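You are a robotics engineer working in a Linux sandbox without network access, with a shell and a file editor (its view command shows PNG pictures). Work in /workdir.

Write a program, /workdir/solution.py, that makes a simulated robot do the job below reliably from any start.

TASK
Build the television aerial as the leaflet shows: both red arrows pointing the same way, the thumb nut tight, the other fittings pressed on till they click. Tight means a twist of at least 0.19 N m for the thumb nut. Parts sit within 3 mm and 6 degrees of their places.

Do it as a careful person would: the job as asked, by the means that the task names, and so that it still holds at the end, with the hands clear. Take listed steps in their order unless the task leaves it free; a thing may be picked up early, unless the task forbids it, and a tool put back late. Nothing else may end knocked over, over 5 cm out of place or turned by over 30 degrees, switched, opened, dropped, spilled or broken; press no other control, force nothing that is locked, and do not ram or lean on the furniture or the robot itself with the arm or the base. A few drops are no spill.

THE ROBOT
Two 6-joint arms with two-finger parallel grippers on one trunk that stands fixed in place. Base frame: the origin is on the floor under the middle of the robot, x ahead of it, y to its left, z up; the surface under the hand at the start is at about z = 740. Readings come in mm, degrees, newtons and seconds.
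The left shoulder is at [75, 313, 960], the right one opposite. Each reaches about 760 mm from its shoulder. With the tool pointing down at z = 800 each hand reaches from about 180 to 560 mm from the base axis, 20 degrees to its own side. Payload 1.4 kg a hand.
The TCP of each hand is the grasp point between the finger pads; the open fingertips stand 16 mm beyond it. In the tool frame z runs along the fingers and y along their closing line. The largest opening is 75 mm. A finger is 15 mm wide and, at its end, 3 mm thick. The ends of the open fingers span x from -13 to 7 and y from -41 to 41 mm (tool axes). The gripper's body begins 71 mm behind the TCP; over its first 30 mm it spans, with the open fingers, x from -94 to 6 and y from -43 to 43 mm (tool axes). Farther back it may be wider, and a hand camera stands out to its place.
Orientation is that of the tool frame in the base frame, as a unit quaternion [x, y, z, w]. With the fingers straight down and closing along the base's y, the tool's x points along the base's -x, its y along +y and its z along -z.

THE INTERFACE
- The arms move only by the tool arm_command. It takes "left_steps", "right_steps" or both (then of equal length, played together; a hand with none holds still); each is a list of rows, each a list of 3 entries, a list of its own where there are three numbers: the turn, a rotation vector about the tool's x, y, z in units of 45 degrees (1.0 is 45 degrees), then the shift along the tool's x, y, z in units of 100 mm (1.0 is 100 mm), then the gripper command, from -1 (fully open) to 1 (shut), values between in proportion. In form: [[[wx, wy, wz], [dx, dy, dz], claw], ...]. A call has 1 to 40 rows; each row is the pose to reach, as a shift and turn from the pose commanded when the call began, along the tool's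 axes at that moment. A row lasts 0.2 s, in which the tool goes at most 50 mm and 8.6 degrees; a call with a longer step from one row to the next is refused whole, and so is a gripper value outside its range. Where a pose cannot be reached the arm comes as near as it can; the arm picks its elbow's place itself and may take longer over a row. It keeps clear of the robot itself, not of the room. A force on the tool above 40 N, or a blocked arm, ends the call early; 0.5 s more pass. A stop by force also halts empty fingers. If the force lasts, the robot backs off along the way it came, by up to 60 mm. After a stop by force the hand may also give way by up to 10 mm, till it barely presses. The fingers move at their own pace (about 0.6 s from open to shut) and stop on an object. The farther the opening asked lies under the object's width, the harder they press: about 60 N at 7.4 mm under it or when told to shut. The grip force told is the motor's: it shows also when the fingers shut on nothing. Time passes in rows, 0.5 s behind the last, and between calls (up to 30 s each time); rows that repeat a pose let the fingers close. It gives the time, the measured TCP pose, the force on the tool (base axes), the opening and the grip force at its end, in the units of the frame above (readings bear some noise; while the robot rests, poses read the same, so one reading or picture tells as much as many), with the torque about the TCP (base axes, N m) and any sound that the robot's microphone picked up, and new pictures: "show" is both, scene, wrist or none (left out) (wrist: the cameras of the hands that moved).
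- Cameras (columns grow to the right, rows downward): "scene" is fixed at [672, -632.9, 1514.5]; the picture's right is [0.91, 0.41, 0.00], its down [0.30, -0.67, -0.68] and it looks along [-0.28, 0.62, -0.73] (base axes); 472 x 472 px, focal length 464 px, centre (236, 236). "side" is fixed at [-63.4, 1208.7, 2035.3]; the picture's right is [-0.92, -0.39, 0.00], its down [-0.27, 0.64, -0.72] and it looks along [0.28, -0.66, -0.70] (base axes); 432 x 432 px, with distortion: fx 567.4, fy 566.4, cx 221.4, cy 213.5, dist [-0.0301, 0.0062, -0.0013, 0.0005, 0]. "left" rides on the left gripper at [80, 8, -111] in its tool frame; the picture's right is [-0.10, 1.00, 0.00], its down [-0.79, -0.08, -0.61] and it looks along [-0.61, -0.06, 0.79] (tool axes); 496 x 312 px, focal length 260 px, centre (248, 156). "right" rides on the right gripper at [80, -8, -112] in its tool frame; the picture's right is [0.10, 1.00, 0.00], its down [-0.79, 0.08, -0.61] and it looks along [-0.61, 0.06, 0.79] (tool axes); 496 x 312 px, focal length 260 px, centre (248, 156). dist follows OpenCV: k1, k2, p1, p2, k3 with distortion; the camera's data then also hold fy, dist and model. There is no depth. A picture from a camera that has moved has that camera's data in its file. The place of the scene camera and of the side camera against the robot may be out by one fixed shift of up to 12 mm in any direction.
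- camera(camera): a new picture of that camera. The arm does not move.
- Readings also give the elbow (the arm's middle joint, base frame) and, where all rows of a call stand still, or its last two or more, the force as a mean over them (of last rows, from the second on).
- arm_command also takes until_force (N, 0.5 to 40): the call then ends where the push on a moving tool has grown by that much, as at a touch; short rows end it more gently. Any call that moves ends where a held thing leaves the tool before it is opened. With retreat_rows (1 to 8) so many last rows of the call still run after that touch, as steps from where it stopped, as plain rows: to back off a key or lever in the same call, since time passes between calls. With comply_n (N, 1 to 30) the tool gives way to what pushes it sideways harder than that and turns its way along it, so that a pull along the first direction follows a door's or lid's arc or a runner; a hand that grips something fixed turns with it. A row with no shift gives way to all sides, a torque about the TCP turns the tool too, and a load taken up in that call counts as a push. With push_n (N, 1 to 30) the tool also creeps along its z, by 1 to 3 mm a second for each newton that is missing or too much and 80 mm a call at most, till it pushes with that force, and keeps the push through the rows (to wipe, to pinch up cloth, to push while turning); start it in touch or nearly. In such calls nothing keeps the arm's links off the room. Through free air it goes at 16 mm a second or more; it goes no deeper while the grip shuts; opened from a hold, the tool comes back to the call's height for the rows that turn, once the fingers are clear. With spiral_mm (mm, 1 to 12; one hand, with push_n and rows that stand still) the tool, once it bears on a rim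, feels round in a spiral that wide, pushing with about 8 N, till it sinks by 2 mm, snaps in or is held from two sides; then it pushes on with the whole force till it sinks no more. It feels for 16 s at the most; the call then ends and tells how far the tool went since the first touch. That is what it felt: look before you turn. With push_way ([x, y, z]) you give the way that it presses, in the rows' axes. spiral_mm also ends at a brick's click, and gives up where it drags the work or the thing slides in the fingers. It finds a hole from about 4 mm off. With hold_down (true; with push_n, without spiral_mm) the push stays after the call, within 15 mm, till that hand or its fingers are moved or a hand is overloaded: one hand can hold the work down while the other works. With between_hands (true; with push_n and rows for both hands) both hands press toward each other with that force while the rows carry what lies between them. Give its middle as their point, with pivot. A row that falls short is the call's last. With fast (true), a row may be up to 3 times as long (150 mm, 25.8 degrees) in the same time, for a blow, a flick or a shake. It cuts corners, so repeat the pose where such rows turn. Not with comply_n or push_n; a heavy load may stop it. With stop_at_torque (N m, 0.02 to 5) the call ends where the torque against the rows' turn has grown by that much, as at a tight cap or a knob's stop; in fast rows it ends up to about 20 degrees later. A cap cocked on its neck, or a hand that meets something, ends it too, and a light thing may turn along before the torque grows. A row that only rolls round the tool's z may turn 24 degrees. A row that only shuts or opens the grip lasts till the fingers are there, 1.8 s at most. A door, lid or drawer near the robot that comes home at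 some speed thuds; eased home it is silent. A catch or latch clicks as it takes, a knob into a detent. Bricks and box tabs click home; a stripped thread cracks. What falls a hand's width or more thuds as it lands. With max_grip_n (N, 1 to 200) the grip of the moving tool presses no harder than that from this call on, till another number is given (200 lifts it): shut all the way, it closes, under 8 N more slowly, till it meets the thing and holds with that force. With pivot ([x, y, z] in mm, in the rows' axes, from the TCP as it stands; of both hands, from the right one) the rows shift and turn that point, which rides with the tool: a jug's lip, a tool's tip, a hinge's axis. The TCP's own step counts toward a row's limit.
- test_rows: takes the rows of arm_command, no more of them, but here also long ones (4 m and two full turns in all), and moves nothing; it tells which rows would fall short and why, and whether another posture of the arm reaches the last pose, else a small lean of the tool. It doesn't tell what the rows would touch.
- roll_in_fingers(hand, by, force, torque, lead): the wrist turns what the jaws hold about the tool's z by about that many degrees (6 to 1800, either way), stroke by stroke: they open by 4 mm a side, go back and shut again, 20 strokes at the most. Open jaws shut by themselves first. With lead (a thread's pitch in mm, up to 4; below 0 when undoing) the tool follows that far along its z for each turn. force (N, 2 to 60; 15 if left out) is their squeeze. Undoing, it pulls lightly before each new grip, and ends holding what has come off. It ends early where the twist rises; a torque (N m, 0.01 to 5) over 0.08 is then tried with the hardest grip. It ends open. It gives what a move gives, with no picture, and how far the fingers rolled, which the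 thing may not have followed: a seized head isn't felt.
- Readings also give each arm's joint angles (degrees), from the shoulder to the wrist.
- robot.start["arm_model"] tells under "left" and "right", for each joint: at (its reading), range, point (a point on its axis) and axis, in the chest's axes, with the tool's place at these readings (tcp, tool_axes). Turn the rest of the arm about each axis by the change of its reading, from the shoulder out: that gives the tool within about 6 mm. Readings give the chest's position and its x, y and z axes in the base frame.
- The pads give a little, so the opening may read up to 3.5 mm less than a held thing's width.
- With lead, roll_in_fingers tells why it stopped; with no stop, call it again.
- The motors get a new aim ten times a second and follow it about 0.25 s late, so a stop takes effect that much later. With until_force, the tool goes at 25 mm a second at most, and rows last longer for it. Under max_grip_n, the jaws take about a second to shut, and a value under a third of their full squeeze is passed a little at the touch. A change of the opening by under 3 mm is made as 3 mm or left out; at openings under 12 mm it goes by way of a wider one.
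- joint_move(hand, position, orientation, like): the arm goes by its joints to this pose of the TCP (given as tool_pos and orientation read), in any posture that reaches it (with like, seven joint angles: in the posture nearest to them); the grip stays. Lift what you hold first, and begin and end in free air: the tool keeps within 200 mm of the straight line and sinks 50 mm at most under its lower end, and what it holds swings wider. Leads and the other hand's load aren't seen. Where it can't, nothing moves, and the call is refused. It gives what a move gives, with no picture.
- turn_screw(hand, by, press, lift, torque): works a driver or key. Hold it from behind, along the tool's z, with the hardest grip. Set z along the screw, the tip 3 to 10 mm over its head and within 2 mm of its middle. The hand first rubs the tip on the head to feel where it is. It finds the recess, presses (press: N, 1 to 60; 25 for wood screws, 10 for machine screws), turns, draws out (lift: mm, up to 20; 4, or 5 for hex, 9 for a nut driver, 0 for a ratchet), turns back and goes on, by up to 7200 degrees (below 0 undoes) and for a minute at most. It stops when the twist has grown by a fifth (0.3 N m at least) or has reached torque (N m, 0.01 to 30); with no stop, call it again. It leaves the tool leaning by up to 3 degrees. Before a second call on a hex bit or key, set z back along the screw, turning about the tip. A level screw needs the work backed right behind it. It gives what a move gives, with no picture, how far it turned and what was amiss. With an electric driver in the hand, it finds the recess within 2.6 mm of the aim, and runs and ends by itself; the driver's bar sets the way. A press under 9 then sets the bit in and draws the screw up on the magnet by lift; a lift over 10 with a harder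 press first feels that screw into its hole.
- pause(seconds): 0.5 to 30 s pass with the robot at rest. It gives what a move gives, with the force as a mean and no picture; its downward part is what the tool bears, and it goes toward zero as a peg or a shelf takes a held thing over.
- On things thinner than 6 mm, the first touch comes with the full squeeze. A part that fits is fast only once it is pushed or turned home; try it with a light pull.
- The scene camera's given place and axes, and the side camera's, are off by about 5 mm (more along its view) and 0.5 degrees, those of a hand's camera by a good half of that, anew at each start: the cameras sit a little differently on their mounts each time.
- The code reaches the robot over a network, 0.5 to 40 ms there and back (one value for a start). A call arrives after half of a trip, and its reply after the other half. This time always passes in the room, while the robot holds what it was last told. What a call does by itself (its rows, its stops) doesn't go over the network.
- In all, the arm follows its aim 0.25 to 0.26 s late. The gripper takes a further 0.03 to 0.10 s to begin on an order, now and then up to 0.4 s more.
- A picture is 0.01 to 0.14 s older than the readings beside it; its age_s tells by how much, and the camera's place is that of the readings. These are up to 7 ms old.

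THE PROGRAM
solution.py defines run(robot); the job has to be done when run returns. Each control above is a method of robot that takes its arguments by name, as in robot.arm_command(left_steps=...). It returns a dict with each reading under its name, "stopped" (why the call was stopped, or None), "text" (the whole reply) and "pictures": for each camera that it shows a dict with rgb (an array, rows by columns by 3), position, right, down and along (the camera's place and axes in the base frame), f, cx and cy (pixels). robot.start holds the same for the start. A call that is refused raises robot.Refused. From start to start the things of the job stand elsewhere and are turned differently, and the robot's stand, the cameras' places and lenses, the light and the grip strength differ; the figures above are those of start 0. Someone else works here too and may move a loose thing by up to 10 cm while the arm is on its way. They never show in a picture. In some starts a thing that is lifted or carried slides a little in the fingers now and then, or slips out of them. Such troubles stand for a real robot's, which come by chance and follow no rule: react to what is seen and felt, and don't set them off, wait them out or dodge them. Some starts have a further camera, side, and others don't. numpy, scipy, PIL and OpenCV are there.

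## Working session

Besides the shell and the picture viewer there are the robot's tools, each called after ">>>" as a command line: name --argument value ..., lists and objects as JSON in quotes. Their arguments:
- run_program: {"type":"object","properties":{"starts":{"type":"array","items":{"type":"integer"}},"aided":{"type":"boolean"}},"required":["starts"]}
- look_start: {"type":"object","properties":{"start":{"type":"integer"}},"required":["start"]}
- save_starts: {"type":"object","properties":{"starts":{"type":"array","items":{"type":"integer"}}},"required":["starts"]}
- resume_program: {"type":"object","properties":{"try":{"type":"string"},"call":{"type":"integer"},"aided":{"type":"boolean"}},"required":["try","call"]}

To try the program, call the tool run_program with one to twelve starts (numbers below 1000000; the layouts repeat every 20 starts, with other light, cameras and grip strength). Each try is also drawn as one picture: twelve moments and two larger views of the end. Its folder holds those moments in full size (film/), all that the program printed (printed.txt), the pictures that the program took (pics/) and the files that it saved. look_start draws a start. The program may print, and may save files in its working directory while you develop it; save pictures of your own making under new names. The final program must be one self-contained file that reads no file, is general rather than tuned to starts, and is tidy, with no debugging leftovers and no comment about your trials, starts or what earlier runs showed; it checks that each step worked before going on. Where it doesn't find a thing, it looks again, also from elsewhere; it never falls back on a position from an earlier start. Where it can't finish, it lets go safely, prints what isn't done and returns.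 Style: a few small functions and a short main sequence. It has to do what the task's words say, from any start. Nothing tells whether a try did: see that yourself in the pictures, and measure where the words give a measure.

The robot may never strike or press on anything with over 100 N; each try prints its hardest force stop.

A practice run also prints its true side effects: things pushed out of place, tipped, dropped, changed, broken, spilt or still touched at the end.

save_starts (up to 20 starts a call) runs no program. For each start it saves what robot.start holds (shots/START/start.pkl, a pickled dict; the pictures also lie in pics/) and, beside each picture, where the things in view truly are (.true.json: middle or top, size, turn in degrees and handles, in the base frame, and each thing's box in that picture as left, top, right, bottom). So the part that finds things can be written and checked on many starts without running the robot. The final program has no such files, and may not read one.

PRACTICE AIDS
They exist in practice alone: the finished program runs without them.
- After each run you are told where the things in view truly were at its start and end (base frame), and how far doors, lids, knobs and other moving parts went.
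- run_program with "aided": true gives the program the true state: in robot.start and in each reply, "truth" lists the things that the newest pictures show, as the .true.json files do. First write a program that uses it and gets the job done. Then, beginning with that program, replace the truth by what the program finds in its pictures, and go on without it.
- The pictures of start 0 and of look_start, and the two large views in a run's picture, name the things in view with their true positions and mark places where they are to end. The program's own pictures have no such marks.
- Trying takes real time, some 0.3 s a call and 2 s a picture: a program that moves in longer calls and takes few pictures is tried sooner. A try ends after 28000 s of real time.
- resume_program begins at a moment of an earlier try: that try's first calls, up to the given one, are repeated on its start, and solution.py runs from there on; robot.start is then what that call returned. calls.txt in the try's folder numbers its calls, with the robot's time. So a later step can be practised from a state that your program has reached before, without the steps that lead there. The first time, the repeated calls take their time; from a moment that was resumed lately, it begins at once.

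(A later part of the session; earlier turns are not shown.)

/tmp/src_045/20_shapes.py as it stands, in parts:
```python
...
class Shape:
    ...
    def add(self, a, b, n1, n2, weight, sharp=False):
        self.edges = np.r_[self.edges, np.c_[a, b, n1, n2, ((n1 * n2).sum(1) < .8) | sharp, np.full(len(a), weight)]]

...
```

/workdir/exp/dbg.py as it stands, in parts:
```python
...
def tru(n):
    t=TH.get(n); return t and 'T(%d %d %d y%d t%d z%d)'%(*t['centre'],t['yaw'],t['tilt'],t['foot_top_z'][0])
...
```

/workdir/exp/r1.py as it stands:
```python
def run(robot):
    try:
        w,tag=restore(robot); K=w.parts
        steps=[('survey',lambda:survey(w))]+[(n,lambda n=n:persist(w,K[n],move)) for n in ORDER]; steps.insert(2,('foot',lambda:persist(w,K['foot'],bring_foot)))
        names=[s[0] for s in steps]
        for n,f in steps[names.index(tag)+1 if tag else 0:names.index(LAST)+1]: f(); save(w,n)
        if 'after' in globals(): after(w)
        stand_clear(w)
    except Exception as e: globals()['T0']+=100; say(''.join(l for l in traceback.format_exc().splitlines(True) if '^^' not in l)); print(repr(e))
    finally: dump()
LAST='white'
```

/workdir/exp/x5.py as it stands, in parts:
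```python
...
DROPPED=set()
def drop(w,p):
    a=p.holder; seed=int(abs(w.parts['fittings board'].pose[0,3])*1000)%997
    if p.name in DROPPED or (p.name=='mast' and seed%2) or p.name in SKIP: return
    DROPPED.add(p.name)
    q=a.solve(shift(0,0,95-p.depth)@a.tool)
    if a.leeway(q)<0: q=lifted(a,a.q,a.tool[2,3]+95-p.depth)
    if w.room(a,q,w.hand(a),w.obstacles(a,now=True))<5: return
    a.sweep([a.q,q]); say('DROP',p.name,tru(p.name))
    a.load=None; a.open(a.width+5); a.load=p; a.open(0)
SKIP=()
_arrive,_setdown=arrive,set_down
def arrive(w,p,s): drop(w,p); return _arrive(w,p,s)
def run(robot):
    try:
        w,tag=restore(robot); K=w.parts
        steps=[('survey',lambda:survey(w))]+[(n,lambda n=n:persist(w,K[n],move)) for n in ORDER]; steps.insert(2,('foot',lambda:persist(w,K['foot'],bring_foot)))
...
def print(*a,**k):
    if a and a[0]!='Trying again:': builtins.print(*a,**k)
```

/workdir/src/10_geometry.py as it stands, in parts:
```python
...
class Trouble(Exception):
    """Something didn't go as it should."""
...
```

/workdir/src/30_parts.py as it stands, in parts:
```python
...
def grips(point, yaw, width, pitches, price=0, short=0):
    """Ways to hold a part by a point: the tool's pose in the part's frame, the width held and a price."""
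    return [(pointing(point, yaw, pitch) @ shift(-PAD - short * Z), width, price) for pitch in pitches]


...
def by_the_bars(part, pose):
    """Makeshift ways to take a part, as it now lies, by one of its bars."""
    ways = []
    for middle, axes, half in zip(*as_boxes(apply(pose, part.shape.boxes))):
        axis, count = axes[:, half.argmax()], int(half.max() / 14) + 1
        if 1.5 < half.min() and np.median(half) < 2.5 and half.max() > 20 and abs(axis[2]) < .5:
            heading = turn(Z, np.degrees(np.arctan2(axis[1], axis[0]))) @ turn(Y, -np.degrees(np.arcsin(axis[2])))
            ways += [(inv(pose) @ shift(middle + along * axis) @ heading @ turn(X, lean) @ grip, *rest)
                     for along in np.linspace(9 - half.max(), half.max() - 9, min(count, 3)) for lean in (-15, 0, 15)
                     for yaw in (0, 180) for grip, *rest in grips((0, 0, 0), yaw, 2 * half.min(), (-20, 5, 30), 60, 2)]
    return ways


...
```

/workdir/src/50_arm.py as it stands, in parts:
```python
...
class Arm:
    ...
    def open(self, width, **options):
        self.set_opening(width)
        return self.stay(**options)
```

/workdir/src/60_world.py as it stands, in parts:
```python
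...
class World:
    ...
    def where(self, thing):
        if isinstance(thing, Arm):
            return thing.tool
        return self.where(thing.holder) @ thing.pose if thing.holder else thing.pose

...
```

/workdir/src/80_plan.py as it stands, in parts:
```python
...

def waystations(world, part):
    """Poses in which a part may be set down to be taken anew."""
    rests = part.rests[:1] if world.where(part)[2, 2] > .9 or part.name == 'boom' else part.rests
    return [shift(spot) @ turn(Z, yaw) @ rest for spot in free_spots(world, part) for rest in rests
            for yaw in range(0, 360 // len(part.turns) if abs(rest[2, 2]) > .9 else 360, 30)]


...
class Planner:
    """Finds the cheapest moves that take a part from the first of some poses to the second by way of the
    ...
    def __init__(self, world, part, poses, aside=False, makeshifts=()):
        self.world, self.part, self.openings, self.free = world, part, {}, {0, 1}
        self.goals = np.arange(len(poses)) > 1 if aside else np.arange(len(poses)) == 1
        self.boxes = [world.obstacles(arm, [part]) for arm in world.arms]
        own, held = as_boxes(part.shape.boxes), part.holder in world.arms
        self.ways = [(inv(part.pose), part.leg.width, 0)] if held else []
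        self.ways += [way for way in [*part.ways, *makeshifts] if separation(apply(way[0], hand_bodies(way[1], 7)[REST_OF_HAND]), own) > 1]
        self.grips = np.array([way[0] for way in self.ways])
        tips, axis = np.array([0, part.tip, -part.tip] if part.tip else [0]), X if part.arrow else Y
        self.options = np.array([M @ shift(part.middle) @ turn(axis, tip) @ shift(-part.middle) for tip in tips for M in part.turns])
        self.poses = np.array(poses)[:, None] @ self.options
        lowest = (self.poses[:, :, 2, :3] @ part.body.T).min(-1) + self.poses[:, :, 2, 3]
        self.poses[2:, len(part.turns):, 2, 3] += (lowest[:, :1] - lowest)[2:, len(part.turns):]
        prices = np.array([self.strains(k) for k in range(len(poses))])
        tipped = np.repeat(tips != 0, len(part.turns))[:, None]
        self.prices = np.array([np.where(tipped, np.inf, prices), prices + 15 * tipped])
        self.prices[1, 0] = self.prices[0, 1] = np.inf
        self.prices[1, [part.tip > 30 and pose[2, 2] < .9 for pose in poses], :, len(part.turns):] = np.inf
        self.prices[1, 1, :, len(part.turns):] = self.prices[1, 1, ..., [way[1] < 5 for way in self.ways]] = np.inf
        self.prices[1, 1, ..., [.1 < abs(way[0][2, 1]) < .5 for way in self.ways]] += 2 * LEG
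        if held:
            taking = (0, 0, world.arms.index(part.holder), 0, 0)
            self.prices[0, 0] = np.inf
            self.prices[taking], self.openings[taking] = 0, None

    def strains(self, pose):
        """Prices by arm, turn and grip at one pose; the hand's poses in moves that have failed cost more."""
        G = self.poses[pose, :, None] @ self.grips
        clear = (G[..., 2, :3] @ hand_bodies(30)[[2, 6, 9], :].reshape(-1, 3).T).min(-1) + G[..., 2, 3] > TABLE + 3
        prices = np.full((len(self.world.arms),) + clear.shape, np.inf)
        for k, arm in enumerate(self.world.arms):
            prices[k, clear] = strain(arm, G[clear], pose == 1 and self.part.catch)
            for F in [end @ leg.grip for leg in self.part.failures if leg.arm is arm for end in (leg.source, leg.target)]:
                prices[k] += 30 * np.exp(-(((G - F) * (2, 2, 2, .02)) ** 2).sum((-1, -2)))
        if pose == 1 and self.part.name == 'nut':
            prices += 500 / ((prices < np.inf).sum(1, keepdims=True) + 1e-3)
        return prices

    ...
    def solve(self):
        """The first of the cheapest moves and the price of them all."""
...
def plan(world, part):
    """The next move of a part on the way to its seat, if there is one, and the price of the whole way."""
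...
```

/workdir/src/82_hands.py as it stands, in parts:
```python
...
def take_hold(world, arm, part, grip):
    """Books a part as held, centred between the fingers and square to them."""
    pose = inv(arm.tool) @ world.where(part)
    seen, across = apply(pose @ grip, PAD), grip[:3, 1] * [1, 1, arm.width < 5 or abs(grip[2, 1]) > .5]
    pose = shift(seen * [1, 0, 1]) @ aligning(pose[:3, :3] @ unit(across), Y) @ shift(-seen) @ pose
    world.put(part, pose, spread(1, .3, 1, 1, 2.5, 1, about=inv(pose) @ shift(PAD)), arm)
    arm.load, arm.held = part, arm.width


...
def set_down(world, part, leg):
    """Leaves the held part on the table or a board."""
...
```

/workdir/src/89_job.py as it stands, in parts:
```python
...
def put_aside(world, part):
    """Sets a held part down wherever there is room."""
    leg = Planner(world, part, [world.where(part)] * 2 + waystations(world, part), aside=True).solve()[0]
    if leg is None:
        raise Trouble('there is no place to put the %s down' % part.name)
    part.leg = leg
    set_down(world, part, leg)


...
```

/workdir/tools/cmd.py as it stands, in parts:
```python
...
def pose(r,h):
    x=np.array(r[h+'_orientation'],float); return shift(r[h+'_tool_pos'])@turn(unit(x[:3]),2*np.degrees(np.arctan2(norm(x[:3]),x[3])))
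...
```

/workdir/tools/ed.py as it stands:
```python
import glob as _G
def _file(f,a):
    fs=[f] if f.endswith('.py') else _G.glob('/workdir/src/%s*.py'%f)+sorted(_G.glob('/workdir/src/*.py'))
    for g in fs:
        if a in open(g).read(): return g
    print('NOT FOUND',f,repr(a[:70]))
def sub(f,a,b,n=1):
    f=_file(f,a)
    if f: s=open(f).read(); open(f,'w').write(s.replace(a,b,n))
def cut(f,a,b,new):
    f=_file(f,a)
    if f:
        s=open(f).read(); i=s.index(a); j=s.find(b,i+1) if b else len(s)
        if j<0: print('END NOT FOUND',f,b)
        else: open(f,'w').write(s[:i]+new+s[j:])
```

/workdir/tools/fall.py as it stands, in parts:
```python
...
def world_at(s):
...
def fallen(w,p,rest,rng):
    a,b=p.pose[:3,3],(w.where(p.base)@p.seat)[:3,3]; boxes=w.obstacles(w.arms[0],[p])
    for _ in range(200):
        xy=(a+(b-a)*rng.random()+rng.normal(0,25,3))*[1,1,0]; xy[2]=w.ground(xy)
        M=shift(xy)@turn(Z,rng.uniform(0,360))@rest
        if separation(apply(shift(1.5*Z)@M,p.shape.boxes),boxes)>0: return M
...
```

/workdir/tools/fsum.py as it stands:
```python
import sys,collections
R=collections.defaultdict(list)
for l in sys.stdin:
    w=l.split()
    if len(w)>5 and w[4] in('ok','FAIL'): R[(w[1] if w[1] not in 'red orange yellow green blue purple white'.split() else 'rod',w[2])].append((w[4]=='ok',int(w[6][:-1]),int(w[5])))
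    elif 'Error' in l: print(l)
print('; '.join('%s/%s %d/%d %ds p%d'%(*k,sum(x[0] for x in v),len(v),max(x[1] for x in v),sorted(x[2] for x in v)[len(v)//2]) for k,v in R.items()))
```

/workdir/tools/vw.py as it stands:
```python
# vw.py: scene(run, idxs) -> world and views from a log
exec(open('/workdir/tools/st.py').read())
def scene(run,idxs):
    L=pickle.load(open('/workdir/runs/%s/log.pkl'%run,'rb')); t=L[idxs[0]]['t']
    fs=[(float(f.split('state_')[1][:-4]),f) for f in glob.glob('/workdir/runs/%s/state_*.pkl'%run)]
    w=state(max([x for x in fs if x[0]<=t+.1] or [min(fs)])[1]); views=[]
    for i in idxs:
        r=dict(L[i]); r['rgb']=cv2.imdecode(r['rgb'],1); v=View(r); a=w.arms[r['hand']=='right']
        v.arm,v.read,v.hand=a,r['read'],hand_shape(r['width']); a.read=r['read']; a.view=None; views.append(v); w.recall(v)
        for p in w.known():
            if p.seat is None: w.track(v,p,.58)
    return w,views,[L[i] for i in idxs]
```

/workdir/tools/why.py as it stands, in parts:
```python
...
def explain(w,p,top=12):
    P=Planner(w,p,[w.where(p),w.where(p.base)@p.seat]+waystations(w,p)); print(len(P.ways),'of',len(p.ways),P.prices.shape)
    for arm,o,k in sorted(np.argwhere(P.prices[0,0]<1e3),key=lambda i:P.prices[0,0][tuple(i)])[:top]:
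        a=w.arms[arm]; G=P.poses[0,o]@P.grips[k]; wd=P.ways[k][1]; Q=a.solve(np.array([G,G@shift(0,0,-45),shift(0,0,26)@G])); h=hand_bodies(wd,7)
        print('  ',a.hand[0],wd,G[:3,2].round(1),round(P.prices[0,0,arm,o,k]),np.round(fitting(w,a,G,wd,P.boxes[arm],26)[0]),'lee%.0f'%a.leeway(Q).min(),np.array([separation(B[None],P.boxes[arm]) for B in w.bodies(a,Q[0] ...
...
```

```bash
cd /workdir && cat > /tmp/f1.py <<'E'
__name__='x'
exec(open('/workdir/tools/fall.py').read())
exec(open('/workdir/tools/why.py').read().split("def explain")[1].split("if __name__")[0].join(['def explain','']))
for s,k,i in ((21,0,0),(24,0,1)):
  for w,p in world_at(s):
    if p.name=='dipole':
        p.pose=fallen(w,p,p.rests[k],np.random.default_rng([s,p.state,k,i])); print(p.pose.round(1)); print(plan(w,p)); explain(w,p,6); break
E
python /tmp/f1.py
```

```text
[[  -0.9    0.4    0.   523.3]
 [  -0.4   -0.9    0.  -206.2]
 [   0.     0.     1.   748. ]
 [   0.     0.     0.     1. ]]
(None, inf)
28 of 33 (2, 98, 2, 6, 28)
   r 35.6 [ 0. -0. -1.] 0 inf lee24 [ 5 24  5  5 31 40  3 33 20  0 40 40] 43
   r 35.6 [ 0.1 -0.2 -1. ] 1 inf lee29 [  4  27  17   4  30  40  16  38   5 -20  40  40] 52
   r 35.6 [ 0.1 -0.2 -1. ] 1 inf lee22 [  4  26  39   4  26  40   7 -26  39  40  18  40] 36
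   r 35.6 [ 0.2 -0.3 -0.9] 3 inf lee33 [  4  28  20   4  28  40  18  38 -14 -21  33  40] 58
   r 35.6 [-0.1  0.2 -1. ] 4 inf lee16 [ 4 21  3  4 26 40 -3 15 34 12 40 40] 36
   r 35.6 [-0.  0. -1.] 5 inf lee19 [ 5 31 31  5 31 35 -3 -9 40 40 29 40] 43
[[  0.1   1.    0.  326.3]
 [ -1.    0.1   0.  -49.7]
 [  0.    0.    1.  740. ]
 [  0.    0.    0.    1. ]]
(None, inf)
28 of 33 (2, 98, 2, 6, 28)
   l 35.6 [ 0.  0. -1.] 0 inf lee30 [ 5 31 37  5 31 36  5 30  7 16 28 40] 76
   r 35.6 [ 0.  0. -1.] 0 inf lee41 [ 5 31 37  5 31 36  5 30  7 16 28 40] 85
   l 35.6 [-0.2 -0.  -1. ] 1 inf lee18 [ 4 26 28  4 26 36 17 40 15  2 40 40] 72
   l 35.6 [ 0.2  0.  -1. ] 1 inf lee40 [ 4 30 39  4 30 40  5 12  4 32 24 40] 84
   r 35.6 [-0.2 -0.  -1. ] 1 inf lee27 [ 4 26 28  4 26 36 17 40 15  2 40 40] 81
   r 35.6 [ 0.2  0.  -1. ] 1 inf lee53 [ 4 30 39  4 30 40  5 12  4 32 22 40] 88
```

```bash
cd /workdir && grep -n "width < \|way\[1\] <\|held <" src/*.py | cut -c1-170; python - <<'E'
exec(open('/workdir/tools/ed.py').read())
sub('30',"np.median(half) < 2.5","np.median(half) < 3")
sub('80',"way[1] < 5 for","way[1] < 6 for")
sub('82',"arm.width < 5 or","arm.width < 6 or")
E
N=2 ONLY="dipole" ./par tools/fall.py 20 21 22 23 24 25 26 27 >/tmp/f.txt; python tools/fsum.py </tmp/f.txt; grep FAIL /tmp/f.txt
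```

```text
src/20_shapes.py:80:    S = Shape().box(110, max(2 * width + 52, 100) if width < 25 else width + 52, -110, -59, x=-46, see=0)
src/50_arm.py:98:        if self.load and self.width < max(self.held - 4, EMPTY):
src/80_plan.py:116:        self.prices[1, 1, :, len(part.turns):] = self.prices[1, 1, ..., [way[1] < 5 for way in self.ways]] = np.inf
src/82_hands.py:34:    if not -4.5 < arm.width - width < 2.5:
src/82_hands.py:43:    seen, across = apply(pose @ grip, PAD), grip[:3, 1] * [1, 1, arm.width < 5 or abs(grip[2, 1]) > .5]
dipole/0 16/16 4s p72; dipole/1 16/16 24s p394; dipole/2 16/16 1s p159
```

```bash
cd /workdir && python - <<'E'
s=open('exp/x5.py').read()
s=s.replace("    DROPPED.add(p.name)\n","    COUNT.append(1)\n    if p.name!='nut' or len(COUNT)>5: DROPPED.add(p.name)\n")
s=s.replace("a.load=p; a.open(0)\n","a.load=p\n    try: a.open(0)\n    finally:\n        import re as _r; m=_r.search(r' t(\\d+)',str(tru(p.name)))\n        if m and int(m[1])>140: DROPPED.add(p.name)\nCOUNT=[]\n")
open('exp/x5.py','w').write(s)
E
grep -n "def tru" -A6 exp/dbg.py exp/r1.py | cut -c1-200; ./mk dbg r1 x5; rm runs/048_start52/state_0.0.pkl
```

```text
exp/dbg.py:39:def tru(n):
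exp/dbg.py-40-    t=TH.get(n); return t and 'T(%d %d %d y%d t%d z%d)'%(*t['centre'],t['yaw'],t['tilt'],t['foot_top_z'][0])
exp/dbg.py-41-def est(w,p):
exp/dbg.py-42-    if p not in w.known(): return p.name+':none'
exp/dbg.py-43-    M=w.where(p); return '%s(%d %d %d y%d t%d)'%(p.name,*np.rint(centre(w,p)),round(yaw_of(M)),round(np.degrees(np.arccos(np.clip(M[2,2],-1,1)))))
exp/dbg.py-44-def wrap(name,after=None,before=None):
exp/dbg.py-45-    f=globals()[name]
```

>>> resume_program --try "047_start52" --call 357 --aided true

```text
start 52: the program ran to its end; ended at 866 s after 62 calls; force stops 0; side effects: none; picture: runs/050_start52/film.png
truly, at the start (base frame, mm): aerial foot middle [452.0, 12.0, 759.0], turned 57.0 degrees; aerial boom middle [263.0, 53.0, 749.0], turned -90.0 degrees; thick washer middle [286.0, -279.0, 750.0], turned 88.0 degrees; aerial mast middle [314.0, -192.0, 815.0], turned -91.0 degrees; gain knob middle [325.0, -374.0, 756.0], turned 153.0 degrees; thumb nut middle [343.0, -248.0, 755.0], turned -1.0 degrees; reflector grid middle [487.0, -276.0, 797.0], turned -1.0 degrees; loop dipole middle [407.0, -274.0, 760.0], turned -1.0 degrees; dipole lid middle [350.0, -311.0, 754.0], turned 85.0 degrees; director rod middle [319.0, 384.0, 760.0], turned -3.0 degrees; director rod middle [445.0, 377.0, 760.0], turned -3.0 degrees; director rod middle [277.0, 386.0, 760.0], turned -3.0 degrees; director rod middle [403.0, 379.0, 760.0], turned -3.0 degrees; director rod middle [235.0, 388.0, 760.0], turned -3.0 degrees; director rod middle [361.0, 382.0, 760.0], turned -3.0 degrees; director rod middle [506.0, 390.0, 755.0], turned 3.0 degrees
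truly, at the end (base frame, mm): aerial foot middle [399.0, 9.0, 759.0], turned 68.0 degrees; aerial boom middle [400.0, 12.0, 868.0], turned 67.0 degrees; thick washer middle [399.0, 9.0, 873.0], turned 82.0 degrees; aerial mast middle [399.0, 9.0, 815.0], turned 68.0 degrees; gain knob middle [389.0, -54.0, 776.0], turned -171.0 degrees; thumb nut middle [399.0, 9.0, 882.0], turned 57.0 degrees; reflector grid middle [487.0, -276.0, 797.0], turned -1.0 degrees; loop dipole middle [349.0, -108.0, 882.0], turned -112.0 degrees; dipole lid middle [345.0, -312.0, 754.0], turned 89.0 degrees; director rod middle [319.0, 384.0, 760.0], turned -3.0 degrees; director rod middle [445.0, 377.0, 760.0], turned -3.0 degrees; director rod middle [277.0, 386.0, 760.0], turned -3.0 degrees; director rod middle [403.0, 379.0, 760.0], turned -3.0 degrees; director rod middle [235.0, 388.0, 760.0], turned -3.0 degrees; director rod middle [361.0, 382.0, 760.0], turned -3.0 degrees; director rod middle [506.0, 390.0, 755.0], turned 3.0 degrees
restored /workdir/runs/047_start52/state_738.0.pkl 0.22
rss 102 MB cpu 14 s wall 63 s
```

>>> resume_program --try "047_start53" --call 196 --aided true

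```text
start 53: the program ran to its end; ended at 698 s after 128 calls; force stops 0; side effects: ae nut is still touched; picture: runs/051_start53/film.png
truly, at the start (base frame, mm): aerial foot middle [510.0, -7.0, 759.0], turned 57.0 degrees; aerial boom middle [303.0, -61.0, 749.0], turned -88.0 degrees; thick washer middle [378.0, -395.0, 750.0], turned 71.0 degrees; aerial mast middle [394.0, -345.0, 815.0], turned -89.0 degrees; gain knob middle [306.0, -379.0, 756.0], turned 133.0 degrees; thumb nut middle [336.0, -436.0, 755.0], turned 91.0 degrees; reflector grid middle [571.0, -422.0, 797.0], turned 1.0 degrees; loop dipole middle [490.0, -478.0, 760.0], turned 17.0 degrees; dipole lid middle [407.0, -465.0, 754.0], turned 1.0 degrees; director rod middle [393.0, 249.0, 760.0], turned 0.0 degrees; director rod middle [519.0, 249.0, 760.0], turned 0.0 degrees; director rod middle [351.0, 249.0, 760.0], turned 0.0 degrees; director rod middle [477.0, 249.0, 760.0], turned 0.0 degrees; director rod middle [309.0, 249.0, 760.0], turned 0.0 degrees; director rod middle [435.0, 249.0, 760.0], turned 0.0 degrees; director rod middle [589.0, 236.0, 752.0], turned 0.0 degrees
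truly, at the end (base frame, mm): aerial foot middle [449.0, -17.0, 759.0], turned 69.0 degrees; aerial boom middle [451.0, -15.0, 868.0], turned 68.0 degrees; thick washer middle [450.0, -18.0, 873.0], turned 34.0 degrees; aerial mast middle [449.0, -17.0, 815.0], turned 68.0 degrees; gain knob middle [441.0, -81.0, 776.0], turned -22.0 degrees; thumb nut middle [436.0, -13.0, 917.0], turned -20.0 degrees; reflector grid middle [571.0, -422.0, 797.0], turned 1.0 degrees; loop dipole middle [490.0, -478.0, 760.0], turned 17.0 degrees; dipole lid middle [407.0, -465.0, 754.0], turned 1.0 degrees; director rod middle [393.0, 249.0, 760.0], turned 0.0 degrees; director rod middle [519.0, 249.0, 760.0], turned 0.0 degrees; director rod middle [351.0, 249.0, 760.0], turned 0.0 degrees; director rod middle [477.0, 249.0, 760.0], turned 0.0 degrees; director rod middle [309.0, 249.0, 760.0], turned 0.0 degrees; director rod middle [589.0, 236.0, 752.0], turned 0.0 degrees; fittings board middle [451.0, -424.0, 751.0], turned -89.0 degrees
restored /workdir/runs/047_start53/state_457.0.pkl 0.28
FAILED nut the nut could not be put in place
While standing clear: there is no place to put the nut down
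While standing clear: there is no place to put the nut down
rss 150 MB cpu 19 s wall 110 s
```

```bash
cd /workdir && grep -v "  see #\|above\|twist" runs/051_start53/log.txt | cut -c1-200 | head -70; cat src/70_moves.py | sed -n 1,112p
```

```text
 465.7 examine True nut(334 -437 755 y-1 t0) T(336 -436 755 y91 t0 z748) #1 q0.73 lead2.39 odds0.0 n2
 465.7 plan nut right final 26.3 [42.3, 42.3] [-29.  24. 131.  14. -17. -57.] [37. 45. 63. 59. 12. 43.] cpu0.1
 473.4   hold 25.9 [ 0.2 -0.1  1.5] [-0.46 -0.27 -1.16 -0.12  0.21  0.  ]
 475.8   load #4 foot0.73 nut0.77 [-0.36 -0.06  0.3  -0.51  1.   -0.03] 25.9
 477.7 DROP nut T(332 -433 868 y90 t0 z861)
 478.6    ! right None ['heard: thud'] False [ 0.4 -0.1  0. ] 31.0
 480.9 TROUBLE the nut has slipped nut(332 -434 869 y-2 t2) T(284 -422 747 y61 t180 z740)
 492.8 examine True nut(281 -423 747 y0 t180) T(284 -422 747 y61 t180 z740) #7 q0.75 lead1.72 odds0.0 n2
 492.8 plan nut right ('stage', array([328., -23., 758.]), np.float64(0.0)) 26.3 [42.3, 42.3] [-58.  34. 139.  15. -29.  76.] [ 43.  29. 135. -23. -11. -13.] cpu5.2
 507.6   hold 26.6 [-1.7  0.3  4.3] [-0.81  0.81  6.24 -0.52 -0.52 -0.  ]
 510.5   load #10 nut0.80 [ 2.66 -2.53 -0.45  0.66  0.78 -0.03] 26.6
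 521.8   load #11 foot0.64 nut0.87 [ 2.72 -2.63 -0.84  0.31  0.32  0.08] 26.6
 535.8 examine True nut(325 -17 754 y149 t91) T(328 -20 754 y-31 t90 z735) #13 q0.78 lead1.95 odds0.0 n2
 535.8 plan nut left final 26.3 [42.3, 42.3] [-36.  39. 118.   7.  19. -95.] [-46.  24. 126. -37. -22. -10.] cpu0.2
 554.3   hold 26.6 [0.5 1.  2.6] [-0.37 -1.38 -0.2  -0.12  0.03 -0.  ]
 556.7   load #16 foot0.79 nut0.75 [-0.01 -0.03 -0.28  0.26  0.07  0.02] 26.6
 563.5   load #17 mast0.85 boom0.60 nut0.83 [-0.05 -0.03 -0.36  0.67 -0.03  0.01] 26.6 (array([ 6.5, -1.1,  1. ]),)
 565.1   load #18 mast0.89 boom0.66 nut0.77 [-0.07 -0.07 -0.37  0.8  -0.09  0.05] 26.6 (array([ 8.2, -1.1,  2. ]),)
 578.4   fast False [  7.63 -16.71  39.63  -6.52  -4.82  -0.27] T(457 -25 920 y-101 t9 z910)
 582.4   load #19 mast0.87 boom0.67 nut0.79 [-0.1  -0.15 -0.47  0.9  -0.14  0.09] 26.6 (array([ 7.6, -1.7,  1.8]),)
 596.1   fast False [  3.76 -12.84  36.52  -5.52  -3.27  -0.16] T(451 -24 917 y-101 t7 z908)
 600.0   load #20 mast0.91 boom0.67 nut0.77 [-0.13 -0.22 -0.6   0.84 -0.13  0.09] 26.6 (array([ 8.3, -1.7,  1.7]),)
 610.7   fast False [  7.53 -15.44  36.47  -6.16  -4.86  -0.26] T(455 -24 917 y-102 t9 z907)
 614.6   load #21 mast0.88 boom0.69 nut0.76 [-0.16 -0.29 -0.75  0.96 -0.14  0.09] 26.6 (array([ 9. , -2.3,  2. ]),)
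 625.0   fast False [  7.84 -14.38  35.65  -6.18  -4.23  -0.23] T(455 -22 916 y-102 t9 z907)
 628.8   load #22 mast0.86 boom0.69 nut0.80 [-0.18 -0.36 -0.9   0.99 -0.2   0.13] 26.6 (array([ 9.6, -2. ,  2.6]),)
 639.4   fast False [  9.03 -10.06  32.15  -4.76  -3.03  -0.13] T(454 -16 913 y-101 t8 z903)
 643.2   load #23 mast0.89 boom0.69 nut0.79 [-0.21 -0.41 -1.04  1.16 -0.26  0.15] 26.6 (array([10.4, -3.2,  2.4]),)
 654.8   fast False [  4.65 -12.28  28.61  -5.35  -3.54  -0.17] T(449 -21 909 y-102 t9 z899)
 657.7 TROUBLE the thread doesn't take the nut nut(445 -13 894 y106 t1) T(438 -14 892 y-20 t3 z885)
 662.0 TROUBLE there is no place to put the nut down nut(444 -13 920 y106 t1) T(437 -14 918 y-20 t3 z910)
 664.8 TROUBLE there is no place to put the nut down nut(444 -12 919 y106 t1) T(437 -14 918 y-20 t3 z910)
 667.6 TROUBLE there is no place to put the nut down nut(444 -12 919 y106 t1) T(437 -14 918 y-20 t3 z910)
 670.5 TROUBLE there is no place to put the nut down nut(444 -12 919 y106 t1) T(437 -14 918 y-20 t3 z910)
 673.3 TROUBLE there is no place to put the nut down nut(444 -12 919 y106 t1) T(437 -14 918 y-20 t3 z910)
 676.0 TROUBLE there is no place to put the nut down nut(445 -12 919 y106 t1) T(437 -14 918 y-20 t3 z910)
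 678.9 TROUBLE there is no place to put the nut down nut(444 -12 919 y106 t1) T(437 -13 917 y-20 t3 z910)
 681.8 TROUBLE there is no place to put the nut down nut(445 -12 919 y106 t1) T(437 -13 917 y-20 t3 z910)
 684.7 FAILED nut the nut could not be put in place T(437 -13 917 y-20 t3 z910)
 691.6 SAVED nut call 123


# ---------------------------------------------------------------- getting about

def within_limits(arm, q):
    return np.clip(q, LOW + 5 + arm.errors[1], HIGH - 5 + arm.errors[1])


def lifted(arm, q, z):
    """A posture with the tool raised to a height, and drawn in as far as that needs."""
    G = arm.frames(q)[6]
    G[2, 3] = max(G[2, 3], z)
    inward = unit((shoulder(arm.hand) - G[:3, 3]) * [1, 1, 0])
    Q = arm.solve(np.array([shift(inward * d) @ G for d in range(0, 200, 10)]))
    return within_limits(arm, Q[np.argmax((Q[:, 2] > 40) & (Q[:, 3] < 88))])


def rest(hand):
    return inverse(hand, pointing((270, 420 * SIDE[hand], 1000), 25 * SIDE[hand], 10))


def stride(a, b):
    """Roughly how far the hand goes between two postures."""
    return norm((b - a) * [8, 8, 6, 4, 3, 3])


def on_the_way(a, b):
    return np.linspace(a, b, int(stride(a, b) / 14) + 2)[1:]


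def explore(arm, start, goal, clear):
    """A way through clear postures, if one is found by growing a tree from each end, at random and toward the other."""
    rng, trees = np.random.default_rng(0), ([[start]], [[goal]])
    for k in range(600):
        aim = within_limits(arm, rng.normal(trees[k % 2][rng.integers(len(trees[k % 2]))][-1], rng.choice([4, 15, 30])))
        for tree in trees[::(-1) ** k]:
            path = min(tree, key=lambda path: stride(path[-1], aim))
            postures = list(itertools.takewhile(clear, on_the_way(path[-1], aim)))
            if not postures:
                break
            tree.append(path + postures[-1:])
            aim = postures[-1]
        if stride(trees[0][-1][-1], trees[1][-1][-1]) < 1:
            path = trees[0][-1] + trees[1][-1][-2::-1]
            for n in range(len(path) - 2, 0, -1):
                if all(map(clear, on_the_way(path[n - 1], path[n + 1]))):
                    del path[n]
            return path
    return None


def route(world, arm, goal):
    """Postures that lead to the goal posture with room to spare."""
    boxes, hand, start = world.obstacles(arm, now=True), world.hand(arm), arm.q
    ends = [world.room(arm, q, hand, boxes) for q in (start, goal)]

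    def spare(q, wanted):
        room = world.room(arm, q, hand, boxes)
        need = min(wanted, ends[0] - 1 + stride(q, start) / 9, ends[1] - 1 + stride(q, goal) / 9)
        return min(room - need, 100 * (room - min(*ends, 6) + 1.5))

    def margin(path, enough):
        worst = FAR
        for q in np.random.default_rng(0).permutation(np.concatenate([on_the_way(a, b) for a, b in zip(path, path[1:])])):
            worst = min(worst, spare(q, 24))
            if worst < enough:
                break
        return worst

    heights = [forward(arm.hand, q)[2, 3] for q in (start, goal)]
    paths, detours = [[start, goal]], []
    for z in sorted([min(heights) + 30, *(max(heights) + np.array([0, 35, 70, 110, 160, 220]))]):
        up, down = lifted(arm, start, z), lifted(arm, goal, z)
        paths += [[start, up, goal], [start, down, goal], [start, up, down, goal]]
        detours.append([start, up, rest(arm.hand), down, goal])
    best, chosen = -25, None
    for path in paths + detours:
        value = margin(path, best)
        if value > best:
            best, chosen = value, path
        if best >= 0:
            break
    if best < -12:
        chosen = explore(arm, start, goal, lambda q: spare(q, 16) > -2) or chosen or explore(arm, start, goal, lambda q: spare(q, 8) > -2)
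    if chosen is None:
        raise Trouble('no free way for the %s arm' % arm.hand)
    return [q for k, q in enumerate(chosen) if k == 0 or np.abs(q - chosen[k - 1]).max() > .3 or k == len(chosen) - 1]


def go(world, arm, q, **options):
    """Takes an arm through free air to a posture."""
    for _ in range(3):
        if arm.sweep(route(world, arm, q), **options):
            return
        arm.rebase()
        if norm(arm.force) > 10:
            break
    raise Trouble('the %s arm was stopped on its way' % arm.hand)


def travel(world, arm, goal, **options):
    """Takes an arm to a posture or a tool pose, with the other arm out of the way."""
    for other in world.arms:
        if other is not arm and np.abs(other.q - rest(other.hand)).max() > 12:
            go(world, other, rest(other.hand))
    go(world, arm, arm.solve(goal) if goal.ndim == 2 else goal, **options)


def effort(arm, Q):
    return norm((Q - arm.q) * [1, 1, .7, .5, .5, .4])
```

```bash
cd /workdir && python - <<'E'
exec(open('/workdir/tools/ed.py').read())
sub('80',"""            prices += 500 / ((prices < np.inf).sum(1, keepdims=True) + 1e-3)
""","""            prices += np.where(self.grips[:, 2, 2] < -.75, 500 / ((prices < np.inf).sum(1, keepdims=True) + 1e-3), np.inf)
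""")
sub('80','''def waystations(world, part):
    """Poses in which a part may be set down to be taken anew."""
    rests = part.rests[:1] if world.where(part)[2, 2] > .9 or part.name == 'boom' else part.rests
''','''def waystations(world, part, anyhow=False):
    """Poses in which a part may be set down to be taken anew. An upright part stays upright, unless any pose will do."""
    rests = part.rests[:1] if world.where(part)[2, 2] > .9 and not anyhow or part.name == 'boom' else part.rests
''')
sub('89','''    leg = Planner(world, part, [world.where(part)] * 2 + waystations(world, part), aside=True).solve()[0]
    if leg is None:
        raise Trouble('there is no place to put the %s down' % part.name)
    part.leg = leg
    set_down(world, part, leg)
''','''    for anyhow in (False, True):
        leg = Planner(world, part, [world.where(part)] * 2 + waystations(world, part, anyhow), aside=True).solve()[0]
        if leg:
            part.leg = leg
            return set_down(world, part, leg)
    raise Trouble('there is no place to put the %s down' % part.name)
''')
E
N=2 ONLY="nut" ./par tools/fall.py 20 21 22 23 24 25 26 27 28 29 >/tmp/f.txt; python tools/fsum.py </tmp/f.txt; grep FAIL /tmp/f.txt
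```

```text
nut/0 19/20 6s p113; nut/1 14/20 40s p348; nut/2 17/20 20s p253
20 nut 1 0 FAIL 9999 5s [413. -65. 782.] 166
22 nut 2 0 FAIL 9999 3s [427.  -5. 782.] 155
24 nut 1 1 FAIL 9999 6s [320.  10. 754.] -66
26 nut 0 1 FAIL 9999 6s [308.  -6. 740.] -175
28 nut 1 1 FAIL 9999 4s [ 245. -205.  762.] 178
23 nut 2 1 FAIL 9999 2s [ 261. -166.  754.] -19
25 nut 1 0 FAIL 9999 4s [ 334. -108.  754.] 113
25 nut 2 0 FAIL 9999 2s [ 316. -176.  754.] -18
29 nut 1 0 FAIL 9999 4s [ 290. -118.  754.] -2
29 nut 1 1 FAIL 9999 5s [364. -60. 782.] -120
```

```bash
cd /workdir && ./mk dbg r1 x5
```

```text
(no output)
```

>>> resume_program --try "047_start53" --call 196 --aided true

```text
start 53: the program ran to its end; ended at 870 s after 217 calls; force stops 0; side effects: none; picture: runs/052_start53/film.png
truly, at the start (base frame, mm): aerial foot middle [510.0, -7.0, 759.0], turned 57.0 degrees; aerial boom middle [303.0, -61.0, 749.0], turned -88.0 degrees; thick washer middle [378.0, -395.0, 750.0], turned 71.0 degrees; aerial mast middle [394.0, -345.0, 815.0], turned -89.0 degrees; gain knob middle [306.0, -379.0, 756.0], turned 133.0 degrees; thumb nut middle [336.0, -436.0, 755.0], turned 91.0 degrees; reflector grid middle [571.0, -422.0, 797.0], turned 1.0 degrees; loop dipole middle [490.0, -478.0, 760.0], turned 17.0 degrees; dipole lid middle [407.0, -465.0, 754.0], turned 1.0 degrees; director rod middle [393.0, 249.0, 760.0], turned 0.0 degrees; director rod middle [519.0, 249.0, 760.0], turned 0.0 degrees; director rod middle [351.0, 249.0, 760.0], turned 0.0 degrees; director rod middle [477.0, 249.0, 760.0], turned 0.0 degrees; director rod middle [309.0, 249.0, 760.0], turned 0.0 degrees; director rod middle [435.0, 249.0, 760.0], turned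 0.0 degrees; director rod middle [589.0, 236.0, 752.0], turned 0.0 degrees
truly, at the end (base frame, mm): aerial foot middle [449.0, -17.0, 759.0], turned 68.0 degrees; aerial boom middle [450.0, -15.0, 868.0], turned 68.0 degrees; thick washer middle [449.0, -18.0, 873.0], turned 34.0 degrees; aerial mast middle [449.0, -17.0, 815.0], turned 68.0 degrees; gain knob middle [441.0, -81.0, 776.0], turned -22.0 degrees; thumb nut middle [449.0, -17.0, 882.0], turned -34.0 degrees; reflector grid middle [571.0, -422.0, 797.0], turned 1.0 degrees; loop dipole middle [490.0, -478.0, 760.0], turned 17.0 degrees; dipole lid middle [407.0, -465.0, 754.0], turned 1.0 degrees; director rod middle [393.0, 249.0, 760.0], turned 0.0 degrees; director rod middle [519.0, 249.0, 760.0], turned 0.0 degrees; director rod middle [351.0, 249.0, 760.0], turned 0.0 degrees; director rod middle [477.0, 249.0, 760.0], turned 0.0 degrees; director rod middle [309.0, 249.0, 760.0], turned 0.0 degrees; director rod middle [589.0, 236.0, 752.0], turned 0.0 degrees; fittings board middle [451.0, -424.0, 751.0], turned -89.0 degrees
restored /workdir/runs/047_start53/state_457.0.pkl 0.28
rss 150 MB cpu 30 s wall 204 s
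```

>>> resume_program --try "047_start55" --call 228 --aided true

```text
start 55: the program ran to its end; ended at 974 s after 205 calls; force stops 0; side effects: none; picture: runs/053_start55/film.png
truly, at the start (base frame, mm): aerial foot middle [563.0, 53.0, 759.0], turned 75.0 degrees; aerial boom middle [362.0, 15.0, 749.0], turned -94.0 degrees; thick washer middle [475.0, -289.0, 750.0], turned 37.0 degrees; aerial mast middle [462.0, -241.0, 815.0], turned -90.0 degrees; gain knob middle [488.0, -404.0, 756.0], turned 6.0 degrees; thumb nut middle [402.0, -331.0, 755.0], turned 90.0 degrees; reflector grid middle [637.0, -320.0, 797.0], turned 0.0 degrees; loop dipole middle [557.0, -320.0, 760.0], turned 0.0 degrees; dipole lid middle [452.0, -349.0, 754.0], turned 171.0 degrees; director rod middle [446.0, 322.0, 760.0], turned 1.0 degrees; director rod middle [646.0, 400.0, 751.0], turned 59.0 degrees; director rod middle [404.0, 321.0, 760.0], turned 1.0 degrees; director rod middle [516.0, 379.0, 755.0], turned 4.0 degrees; director rod middle [352.0, 338.0, 755.0], turned 11.0 degrees; director rod middle [488.0, 323.0, 760.0], turned 1.0 degrees; director rod middle [616.0, 280.0, 755.0], turned 15.0 degrees
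truly, at the end (base frame, mm): aerial foot middle [472.0, -18.0, 759.0], turned 81.0 degrees; aerial boom middle [473.0, -16.0, 868.0], turned 82.0 degrees; thick washer middle [472.0, -18.0, 873.0], turned -63.0 degrees; aerial mast middle [472.0, -18.0, 815.0], turned -98.0 degrees; gain knob middle [477.0, -82.0, 776.0], turned 88.0 degrees; thumb nut middle [472.0, -18.0, 888.0], turned -98.0 degrees; reflector grid middle [638.0, -320.0, 797.0], turned 0.0 degrees; loop dipole middle [558.0, -320.0, 760.0], turned 0.0 degrees; dipole lid middle [453.0, -349.0, 754.0], turned 171.0 degrees; director rod middle [446.0, 322.0, 760.0], turned 1.0 degrees; director rod middle [646.0, 400.0, 751.0], turned 59.0 degrees; director rod middle [404.0, 321.0, 760.0], turned 1.0 degrees; director rod middle [516.0, 379.0, 755.0], turned 4.0 degrees; director rod middle [352.0, 338.0, 755.0], turned 11.0 degrees; director rod middle [488.0, 323.0, 760.0], turned 1.0 degrees; director rod middle [616.0, 280.0, 755.0], turned 15.0 degrees
restored /workdir/runs/047_start55/state_503.9.pkl 0.08
FAILED nut the nut could not be put in place
rss 154 MB cpu 59 s wall 370 s
```

```bash
cd /workdir && grep -v "  see #\|above\|twist\|  load #" runs/052_start53/log.txt | cut -c1-200 | head -40; echo; grep -v "  see #\|above\|twist\|  load #" runs/053_start55/log.txt | cut -c1-200 | head -70
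```

```text
 465.9 examine True nut(334 -437 755 y-2 t0) T(336 -436 755 y91 t0 z748) #1 q0.73 lead2.21 odds0.0 n2
 465.9 plan nut right final 26.3 [42.3, 42.3] [-29.  24. 132.  13. -16. -55.] [37. 45. 63. 59. 12. 43.] cpu0.0
 473.4   hold 26.2 [ 0.6 -0.3  0.5] [ 0.1   0.06 -1.21 -0.11  0.19  0.  ]
 477.8 DROP nut T(331 -435 869 y90 t1 z861)
 478.7    ! right None ['heard: thud'] False [ 0.4 -0.1  0.1] 31.0
 481.1 TROUBLE the nut has slipped nut(332 -436 871 y-2 t2) T(289 -432 747 y76 t180 z740)
 493.2 examine True nut(286 -433 747 y1 t180) T(289 -432 747 y76 t180 z740) #7 q0.71 lead1.93 odds0.0 n2
 493.2 plan nut right ('stage', array([332., -24., 761.]), np.float64(0.0)) 26.3 [37.3, 42.3] [-59.  31. 146.   2. -30.  90.] [ 42.  29. 137. -24. -20. -47.] cpu8.5
 511.9   hold 26.6 [-1.7 -1.   6.5] [ 0.12 -0.07  6.01 -0.24 -0.42 -0.  ]
 541.1 examine True nut(324 -24 754 y175 t90) T(327 -26 754 y-5 t90 z740) #13 q0.76 lead1.80 odds0.0 n2
 541.1 plan nut left ('stage', array([354., 102., 745.]), np.float64(1.0)) 26.3 [42.3, 42.3] [-42.  36. 118.  -1.  31.  45.] [-54.  45. 110.  31. -30.  79.] cpu1.3
 560.8   hold 25.9 [-0.5  0.6  0.3] [ 0.   -0.34  1.03 -0.3  -0.    0.  ]
 577.2 examine True nut(353 102 747 y135 t0) T(355 100 747 y-45 t0 z740) #18 q0.73 lead1.57 odds0.0 n1
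 577.2 plan nut right final 26.3 [42.3, 42.3] [ 53.  56.  74.  33. -12. -36.] [ 35.  42.  68.  52.  -8. -17.] cpu0.1
 595.1   hold 26.6 [ 1.3 -0.5  0.6] [ 0.   -0.   -1.57 -0.07 -0.07  0.  ]
 616.5   fast True [ 0.13 -0.79  5.31 -0.33 -0.3  -0.  ] T(449 -17 888 y-136 t0 z881)
 619.3   confirm True #24 foot0.90 mast0.92 boom0.78 nut0.69 [ 0.12  0.17  5.59  0.19  0.05 -0.  ]
 858.6   confirm True #43 foot0.73 mast0.82 boom0.70 nut0.70 [-0.06 -0.18  0.12  0.01  0.02 -0.  ]
 858.6 SAVED nut call 211

 512.8 examine True nut(399 -330 755 y1 t0) T(403 -331 755 y90 t0 z748) #1 q0.79 lead6.38 odds0.0 n2
 512.8 plan nut right final 26.3 [42.3, 42.3] [ -7.  27. 126.  15. -16. -52.] [36. 44. 64. 55.  9. 28.] cpu0.1
 523.5   hold 26.9 [-1.   0.6  1.3] [-0.39 -0.39 -1.27 -0.01  0.01 -0.  ]
 528.0    ! right stopped in row 5 (right hand): the held thing left the tool; the commanded pose is now the measured one [] False [ 0.1 -0.2 -0.7] 0.0
 529.3 TROUBLE the nut has slipped nut(393 -328 868 y1 t3) T(345 -319 747 y103 t180 z740)
 541.3 examine True nut(342 -317 747 y-1 t180) T(345 -319 747 y103 t180 z740) #7 q0.77 lead1.61 odds0.0 n2
 541.3 plan nut right ('stage', array([ 495., -396.,  766.]), np.float64(0.0)) 26.3 [42.3, 42.3] [-25.  26. 144.   8. -20.  96.] [-26.  47.  96.  32. -50. -83.] cpu6.8
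 557.8   hold 26.6 [-1.  -1.9  4.4] [-0.17  0.3   4.95 -0.67 -0.39 -0.  ]
 587.9 examine True nut(493 -393 762 y149 t90) T(496 -394 762 y-31 t90 z743) #13 q0.64 lead2.01 odds0.0 n2
 587.9 plan nut right ('stage', array([ 496., -388.,  753.]), np.float64(1.0)) 26.3 [42.3, 42.3] [  2.  53.  84.  41.  25. -54.] [-10.  33. 135. -39.   4.   3.] cpu2.1
 600.8   hold 26.6 [-1.2  0.3  0.1] [-0.17  0.64 -0.31 -0.14 -0.04 -0.  ]
 603.2 plan nut right ('stage', array([ 503., -382.,  762.]), np.float64(0.0)) 26.3 [None, 42.3] [  3.  52.  82.  47.  25. -54.] [-28.  49.  95.  35. -27.  92.] cpu1.2
 627.1 examine True nut(493 -380 762 y-31 t90) T(495 -383 762 y-118 t90 z748) #19 q0.63 lead2.40 odds0.0 n2
 627.1 plan nut right final 26.3 [42.3, 42.3] [-25.  45. 100.  28. -49. -82.] [ 53.  52.  65.  64.  39. -89.] cpu1.0
 638.9   hold 26.2 [-1.6 -0.4  0.7] [-0.45  1.69  0.62  0.11  0.03  0.  ]
 643.2 DROP nut T(491 -379 871 y162 t90 z857)
 644.4    ! right None ['heard: thud'] False [ 0.3 -0.5  0.5] 31.1
 646.6 TROUBLE the nut has slipped nut(491 -378 872 y-31 t86) T(491 -379 762 y150 t90 z748)
 658.5 examine True nut(489 -377 762 y-31 t90) T(491 -379 762 y150 t90 z748) #25 q0.67 lead2.50 odds0.0 n2
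 658.5 plan nut right ('stage', array([386., 120., 745.]), np.float64(1.0)) 26.3 [42.3, 42.3] [-28.  58.  81.  55. -31.  93.] [ 50.  49.  95.  -1. -16. -20.] cpu2.5
 672.8   hold 26.2 [ 0.9 -1.5  1.5] [-0.5  -1.86 -0.7  -0.71  0.19  0.  ]
 684.7    ! right stopped in row 40 (right hand): the held thing left the tool; the commanded pose is now the measured one ['heard: thud'] False [-1.1  0.   1.3] 0.0
 686.0 TROUBLE the nut has slipped nut(395 133 925 y180 t20) T(442 205 747 y106 t0 z740)
 701.4 examine True nut(438 208 747 y0 t0) T(442 205 747 y106 t0 z740) #30 q0.74 lead8.04 odds0.0 n1
 701.4 plan nut left final 26.3 [37.3, 42.3] [-21.  44. 101.  31. -30. -80.] [-39.  47.  61.  46. -15. -28.] cpu0.2
 713.6   hold 26.6 [ 0.8 -1.2  1.1] [-0.46 -0.79 -0.55 -0.15  0.09  0.  ]
 717.9 DROP nut T(435 210 861 y106 t1 z854)
 718.9    ! left None ['heard: thud'] False [-0.7  0.3 -0.6] 31.8
 721.1 TROUBLE the nut has slipped nut(434 212 865 y0 t1) T(435 210 747 y106 t0 z740)
 729.7 examine True nut(434 214 747 y-1 t0) T(435 210 747 y106 t0 z740) #35 q0.68 lead5.80 odds0.0 n1
 729.7 plan nut left final 26.3 [42.3, 42.3] [ -6.  48.  92.  46.  30. 101.] [-34.  48.  60.  47.  17.  30.] cpu0.3
 743.2   hold 26.2 [0.9 0.1 2.1] [-0.01 -0.02 -0.63 -0.3   0.08  0.  ]
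 747.5 DROP nut T(431 209 857 y105 t1 z849)
 748.4    ! left None ['heard: thud'] False [ 1.1  0.9 -0.1] 31.1
 750.6 TROUBLE the nut has slipped nut(428 213 859 y-2 t1) T(431 209 747 y93 t0 z740)
 758.3 examine True nut(427 212 747 y-1 t0) T(431 209 747 y93 t0 z740) #40 q0.74 lead9.00 odds0.0 n1
 758.3 plan nut right final 26.3 [42.3, 42.3] [55. 68. 58. 15. -3. -3.] [ 30.  29.  94.  24. -23. -30.] cpu0.2
 777.0   hold 26.2 [-0.2 -1.1  0.8] [-0.96 -1.66 -0.97 -0.06  0.03 -0.  ]
 781.4 DROP nut T(428 203 846 y93 t2 z839)
 782.3    ! right None ['heard: thud'] False [ 0.5  1.6 -0.3] 31.1
 784.5 TROUBLE the nut has slipped nut(428 205 852 y0 t2) T(427 202 747 y93 t0 z740)
 803.7 examine True nut(423 205 747 y-1 t0) T(427 202 747 y93 t0 z740) #45 q0.77 lead3.92 odds0.0 n1
 803.7 plan nut left final 26.3 [42.3, 42.3] [-12.  33. 124.  -5.   9.  16.] [-36.  44.  67.  39.   1.   1.] cpu0.1
 812.5   hold 26.2 [-1.5  1.1  0.5] [ 0.78 -0.45 -0.23 -0.05 -0.09 -0.  ]
 816.8 DROP nut T(423 207 858 y93 t1 z851)
 817.7    ! left None ['heard: thud'] False [ 0.2 -0.4 -0.3] 31.5
 820.0 TROUBLE the nut has slipped nut(420 211 860 y-1 t2) T(423 207 747 y93 t0 z740)
 827.5 examine True nut(419 211 747 y0 t0) T(423 207 747 y93 t0 z740) #50 q0.75 lead2.52 odds0.0 n1
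 827.5 plan nut right final 26.3 [42.3, 42.3] [60. 70. 53. 21. 18. 24.] [45. 49. 59. 67. 39. 80.] cpu0.1
 839.0 TROUBLE the nut isn't where it was nut(419 211 747 y0 t0) T(492 189 747 y93 t0 z740)
 858.2 examine False nut:none T(492 189 747 y93 t0 z740) #53 None
 865.2 examine True nut(487 193 747 y1 t0) T(492 189 747 y93 t0 z740) #55 q0.78 lead3.92 odds0.0 n1
 865.2 plan nut left ('stage', array([374.,  67., 740.]), np.float64(1.0)) 26.3 [42.3, 42.3] [ -7.  71.  49.  67.   8. -52.] [-46.  47.  97.  37. -10.  89.] cpu2.3
 882.0   hold 26.6 [ 2.3  0.3 -0.1] [-1.07 -1.07 -0.55 -0.2   0.2   0.  ]
 903.7 examine True nut(372 67 747 y180 t0) T(377 64 747 y-87 t0 z740) #60 q0.74 lead3.18 odds0.0 n1
 903.7 plan nut right final 26.3 [42.3, 42.3] [53. 53. 80. 35. 16. 51.] [35. 43. 66. 52. -1. -2.] cpu0.1
 921.9   hold 26.2 [-1.  -0.9  0.5] [ 0.9   0.   -1.18  0.   -0.07 -0.  ]
 952.2   fast True [-1.64  1.29  4.98 -0.12  1.29  0.  ] T(472 -18 888 y-98 t0 z881)
 955.0   confirm True #66 foot0.90 mast0.96 boom0.81 nut0.70 [ 0.17  0.06  5.84  0.58  0.28 -0.  ]
 955.0 FAILED nut the nut could not be put in place T(472 -18 888 y-98 t0 z881)
 966.3 SAVED nut call 199
```

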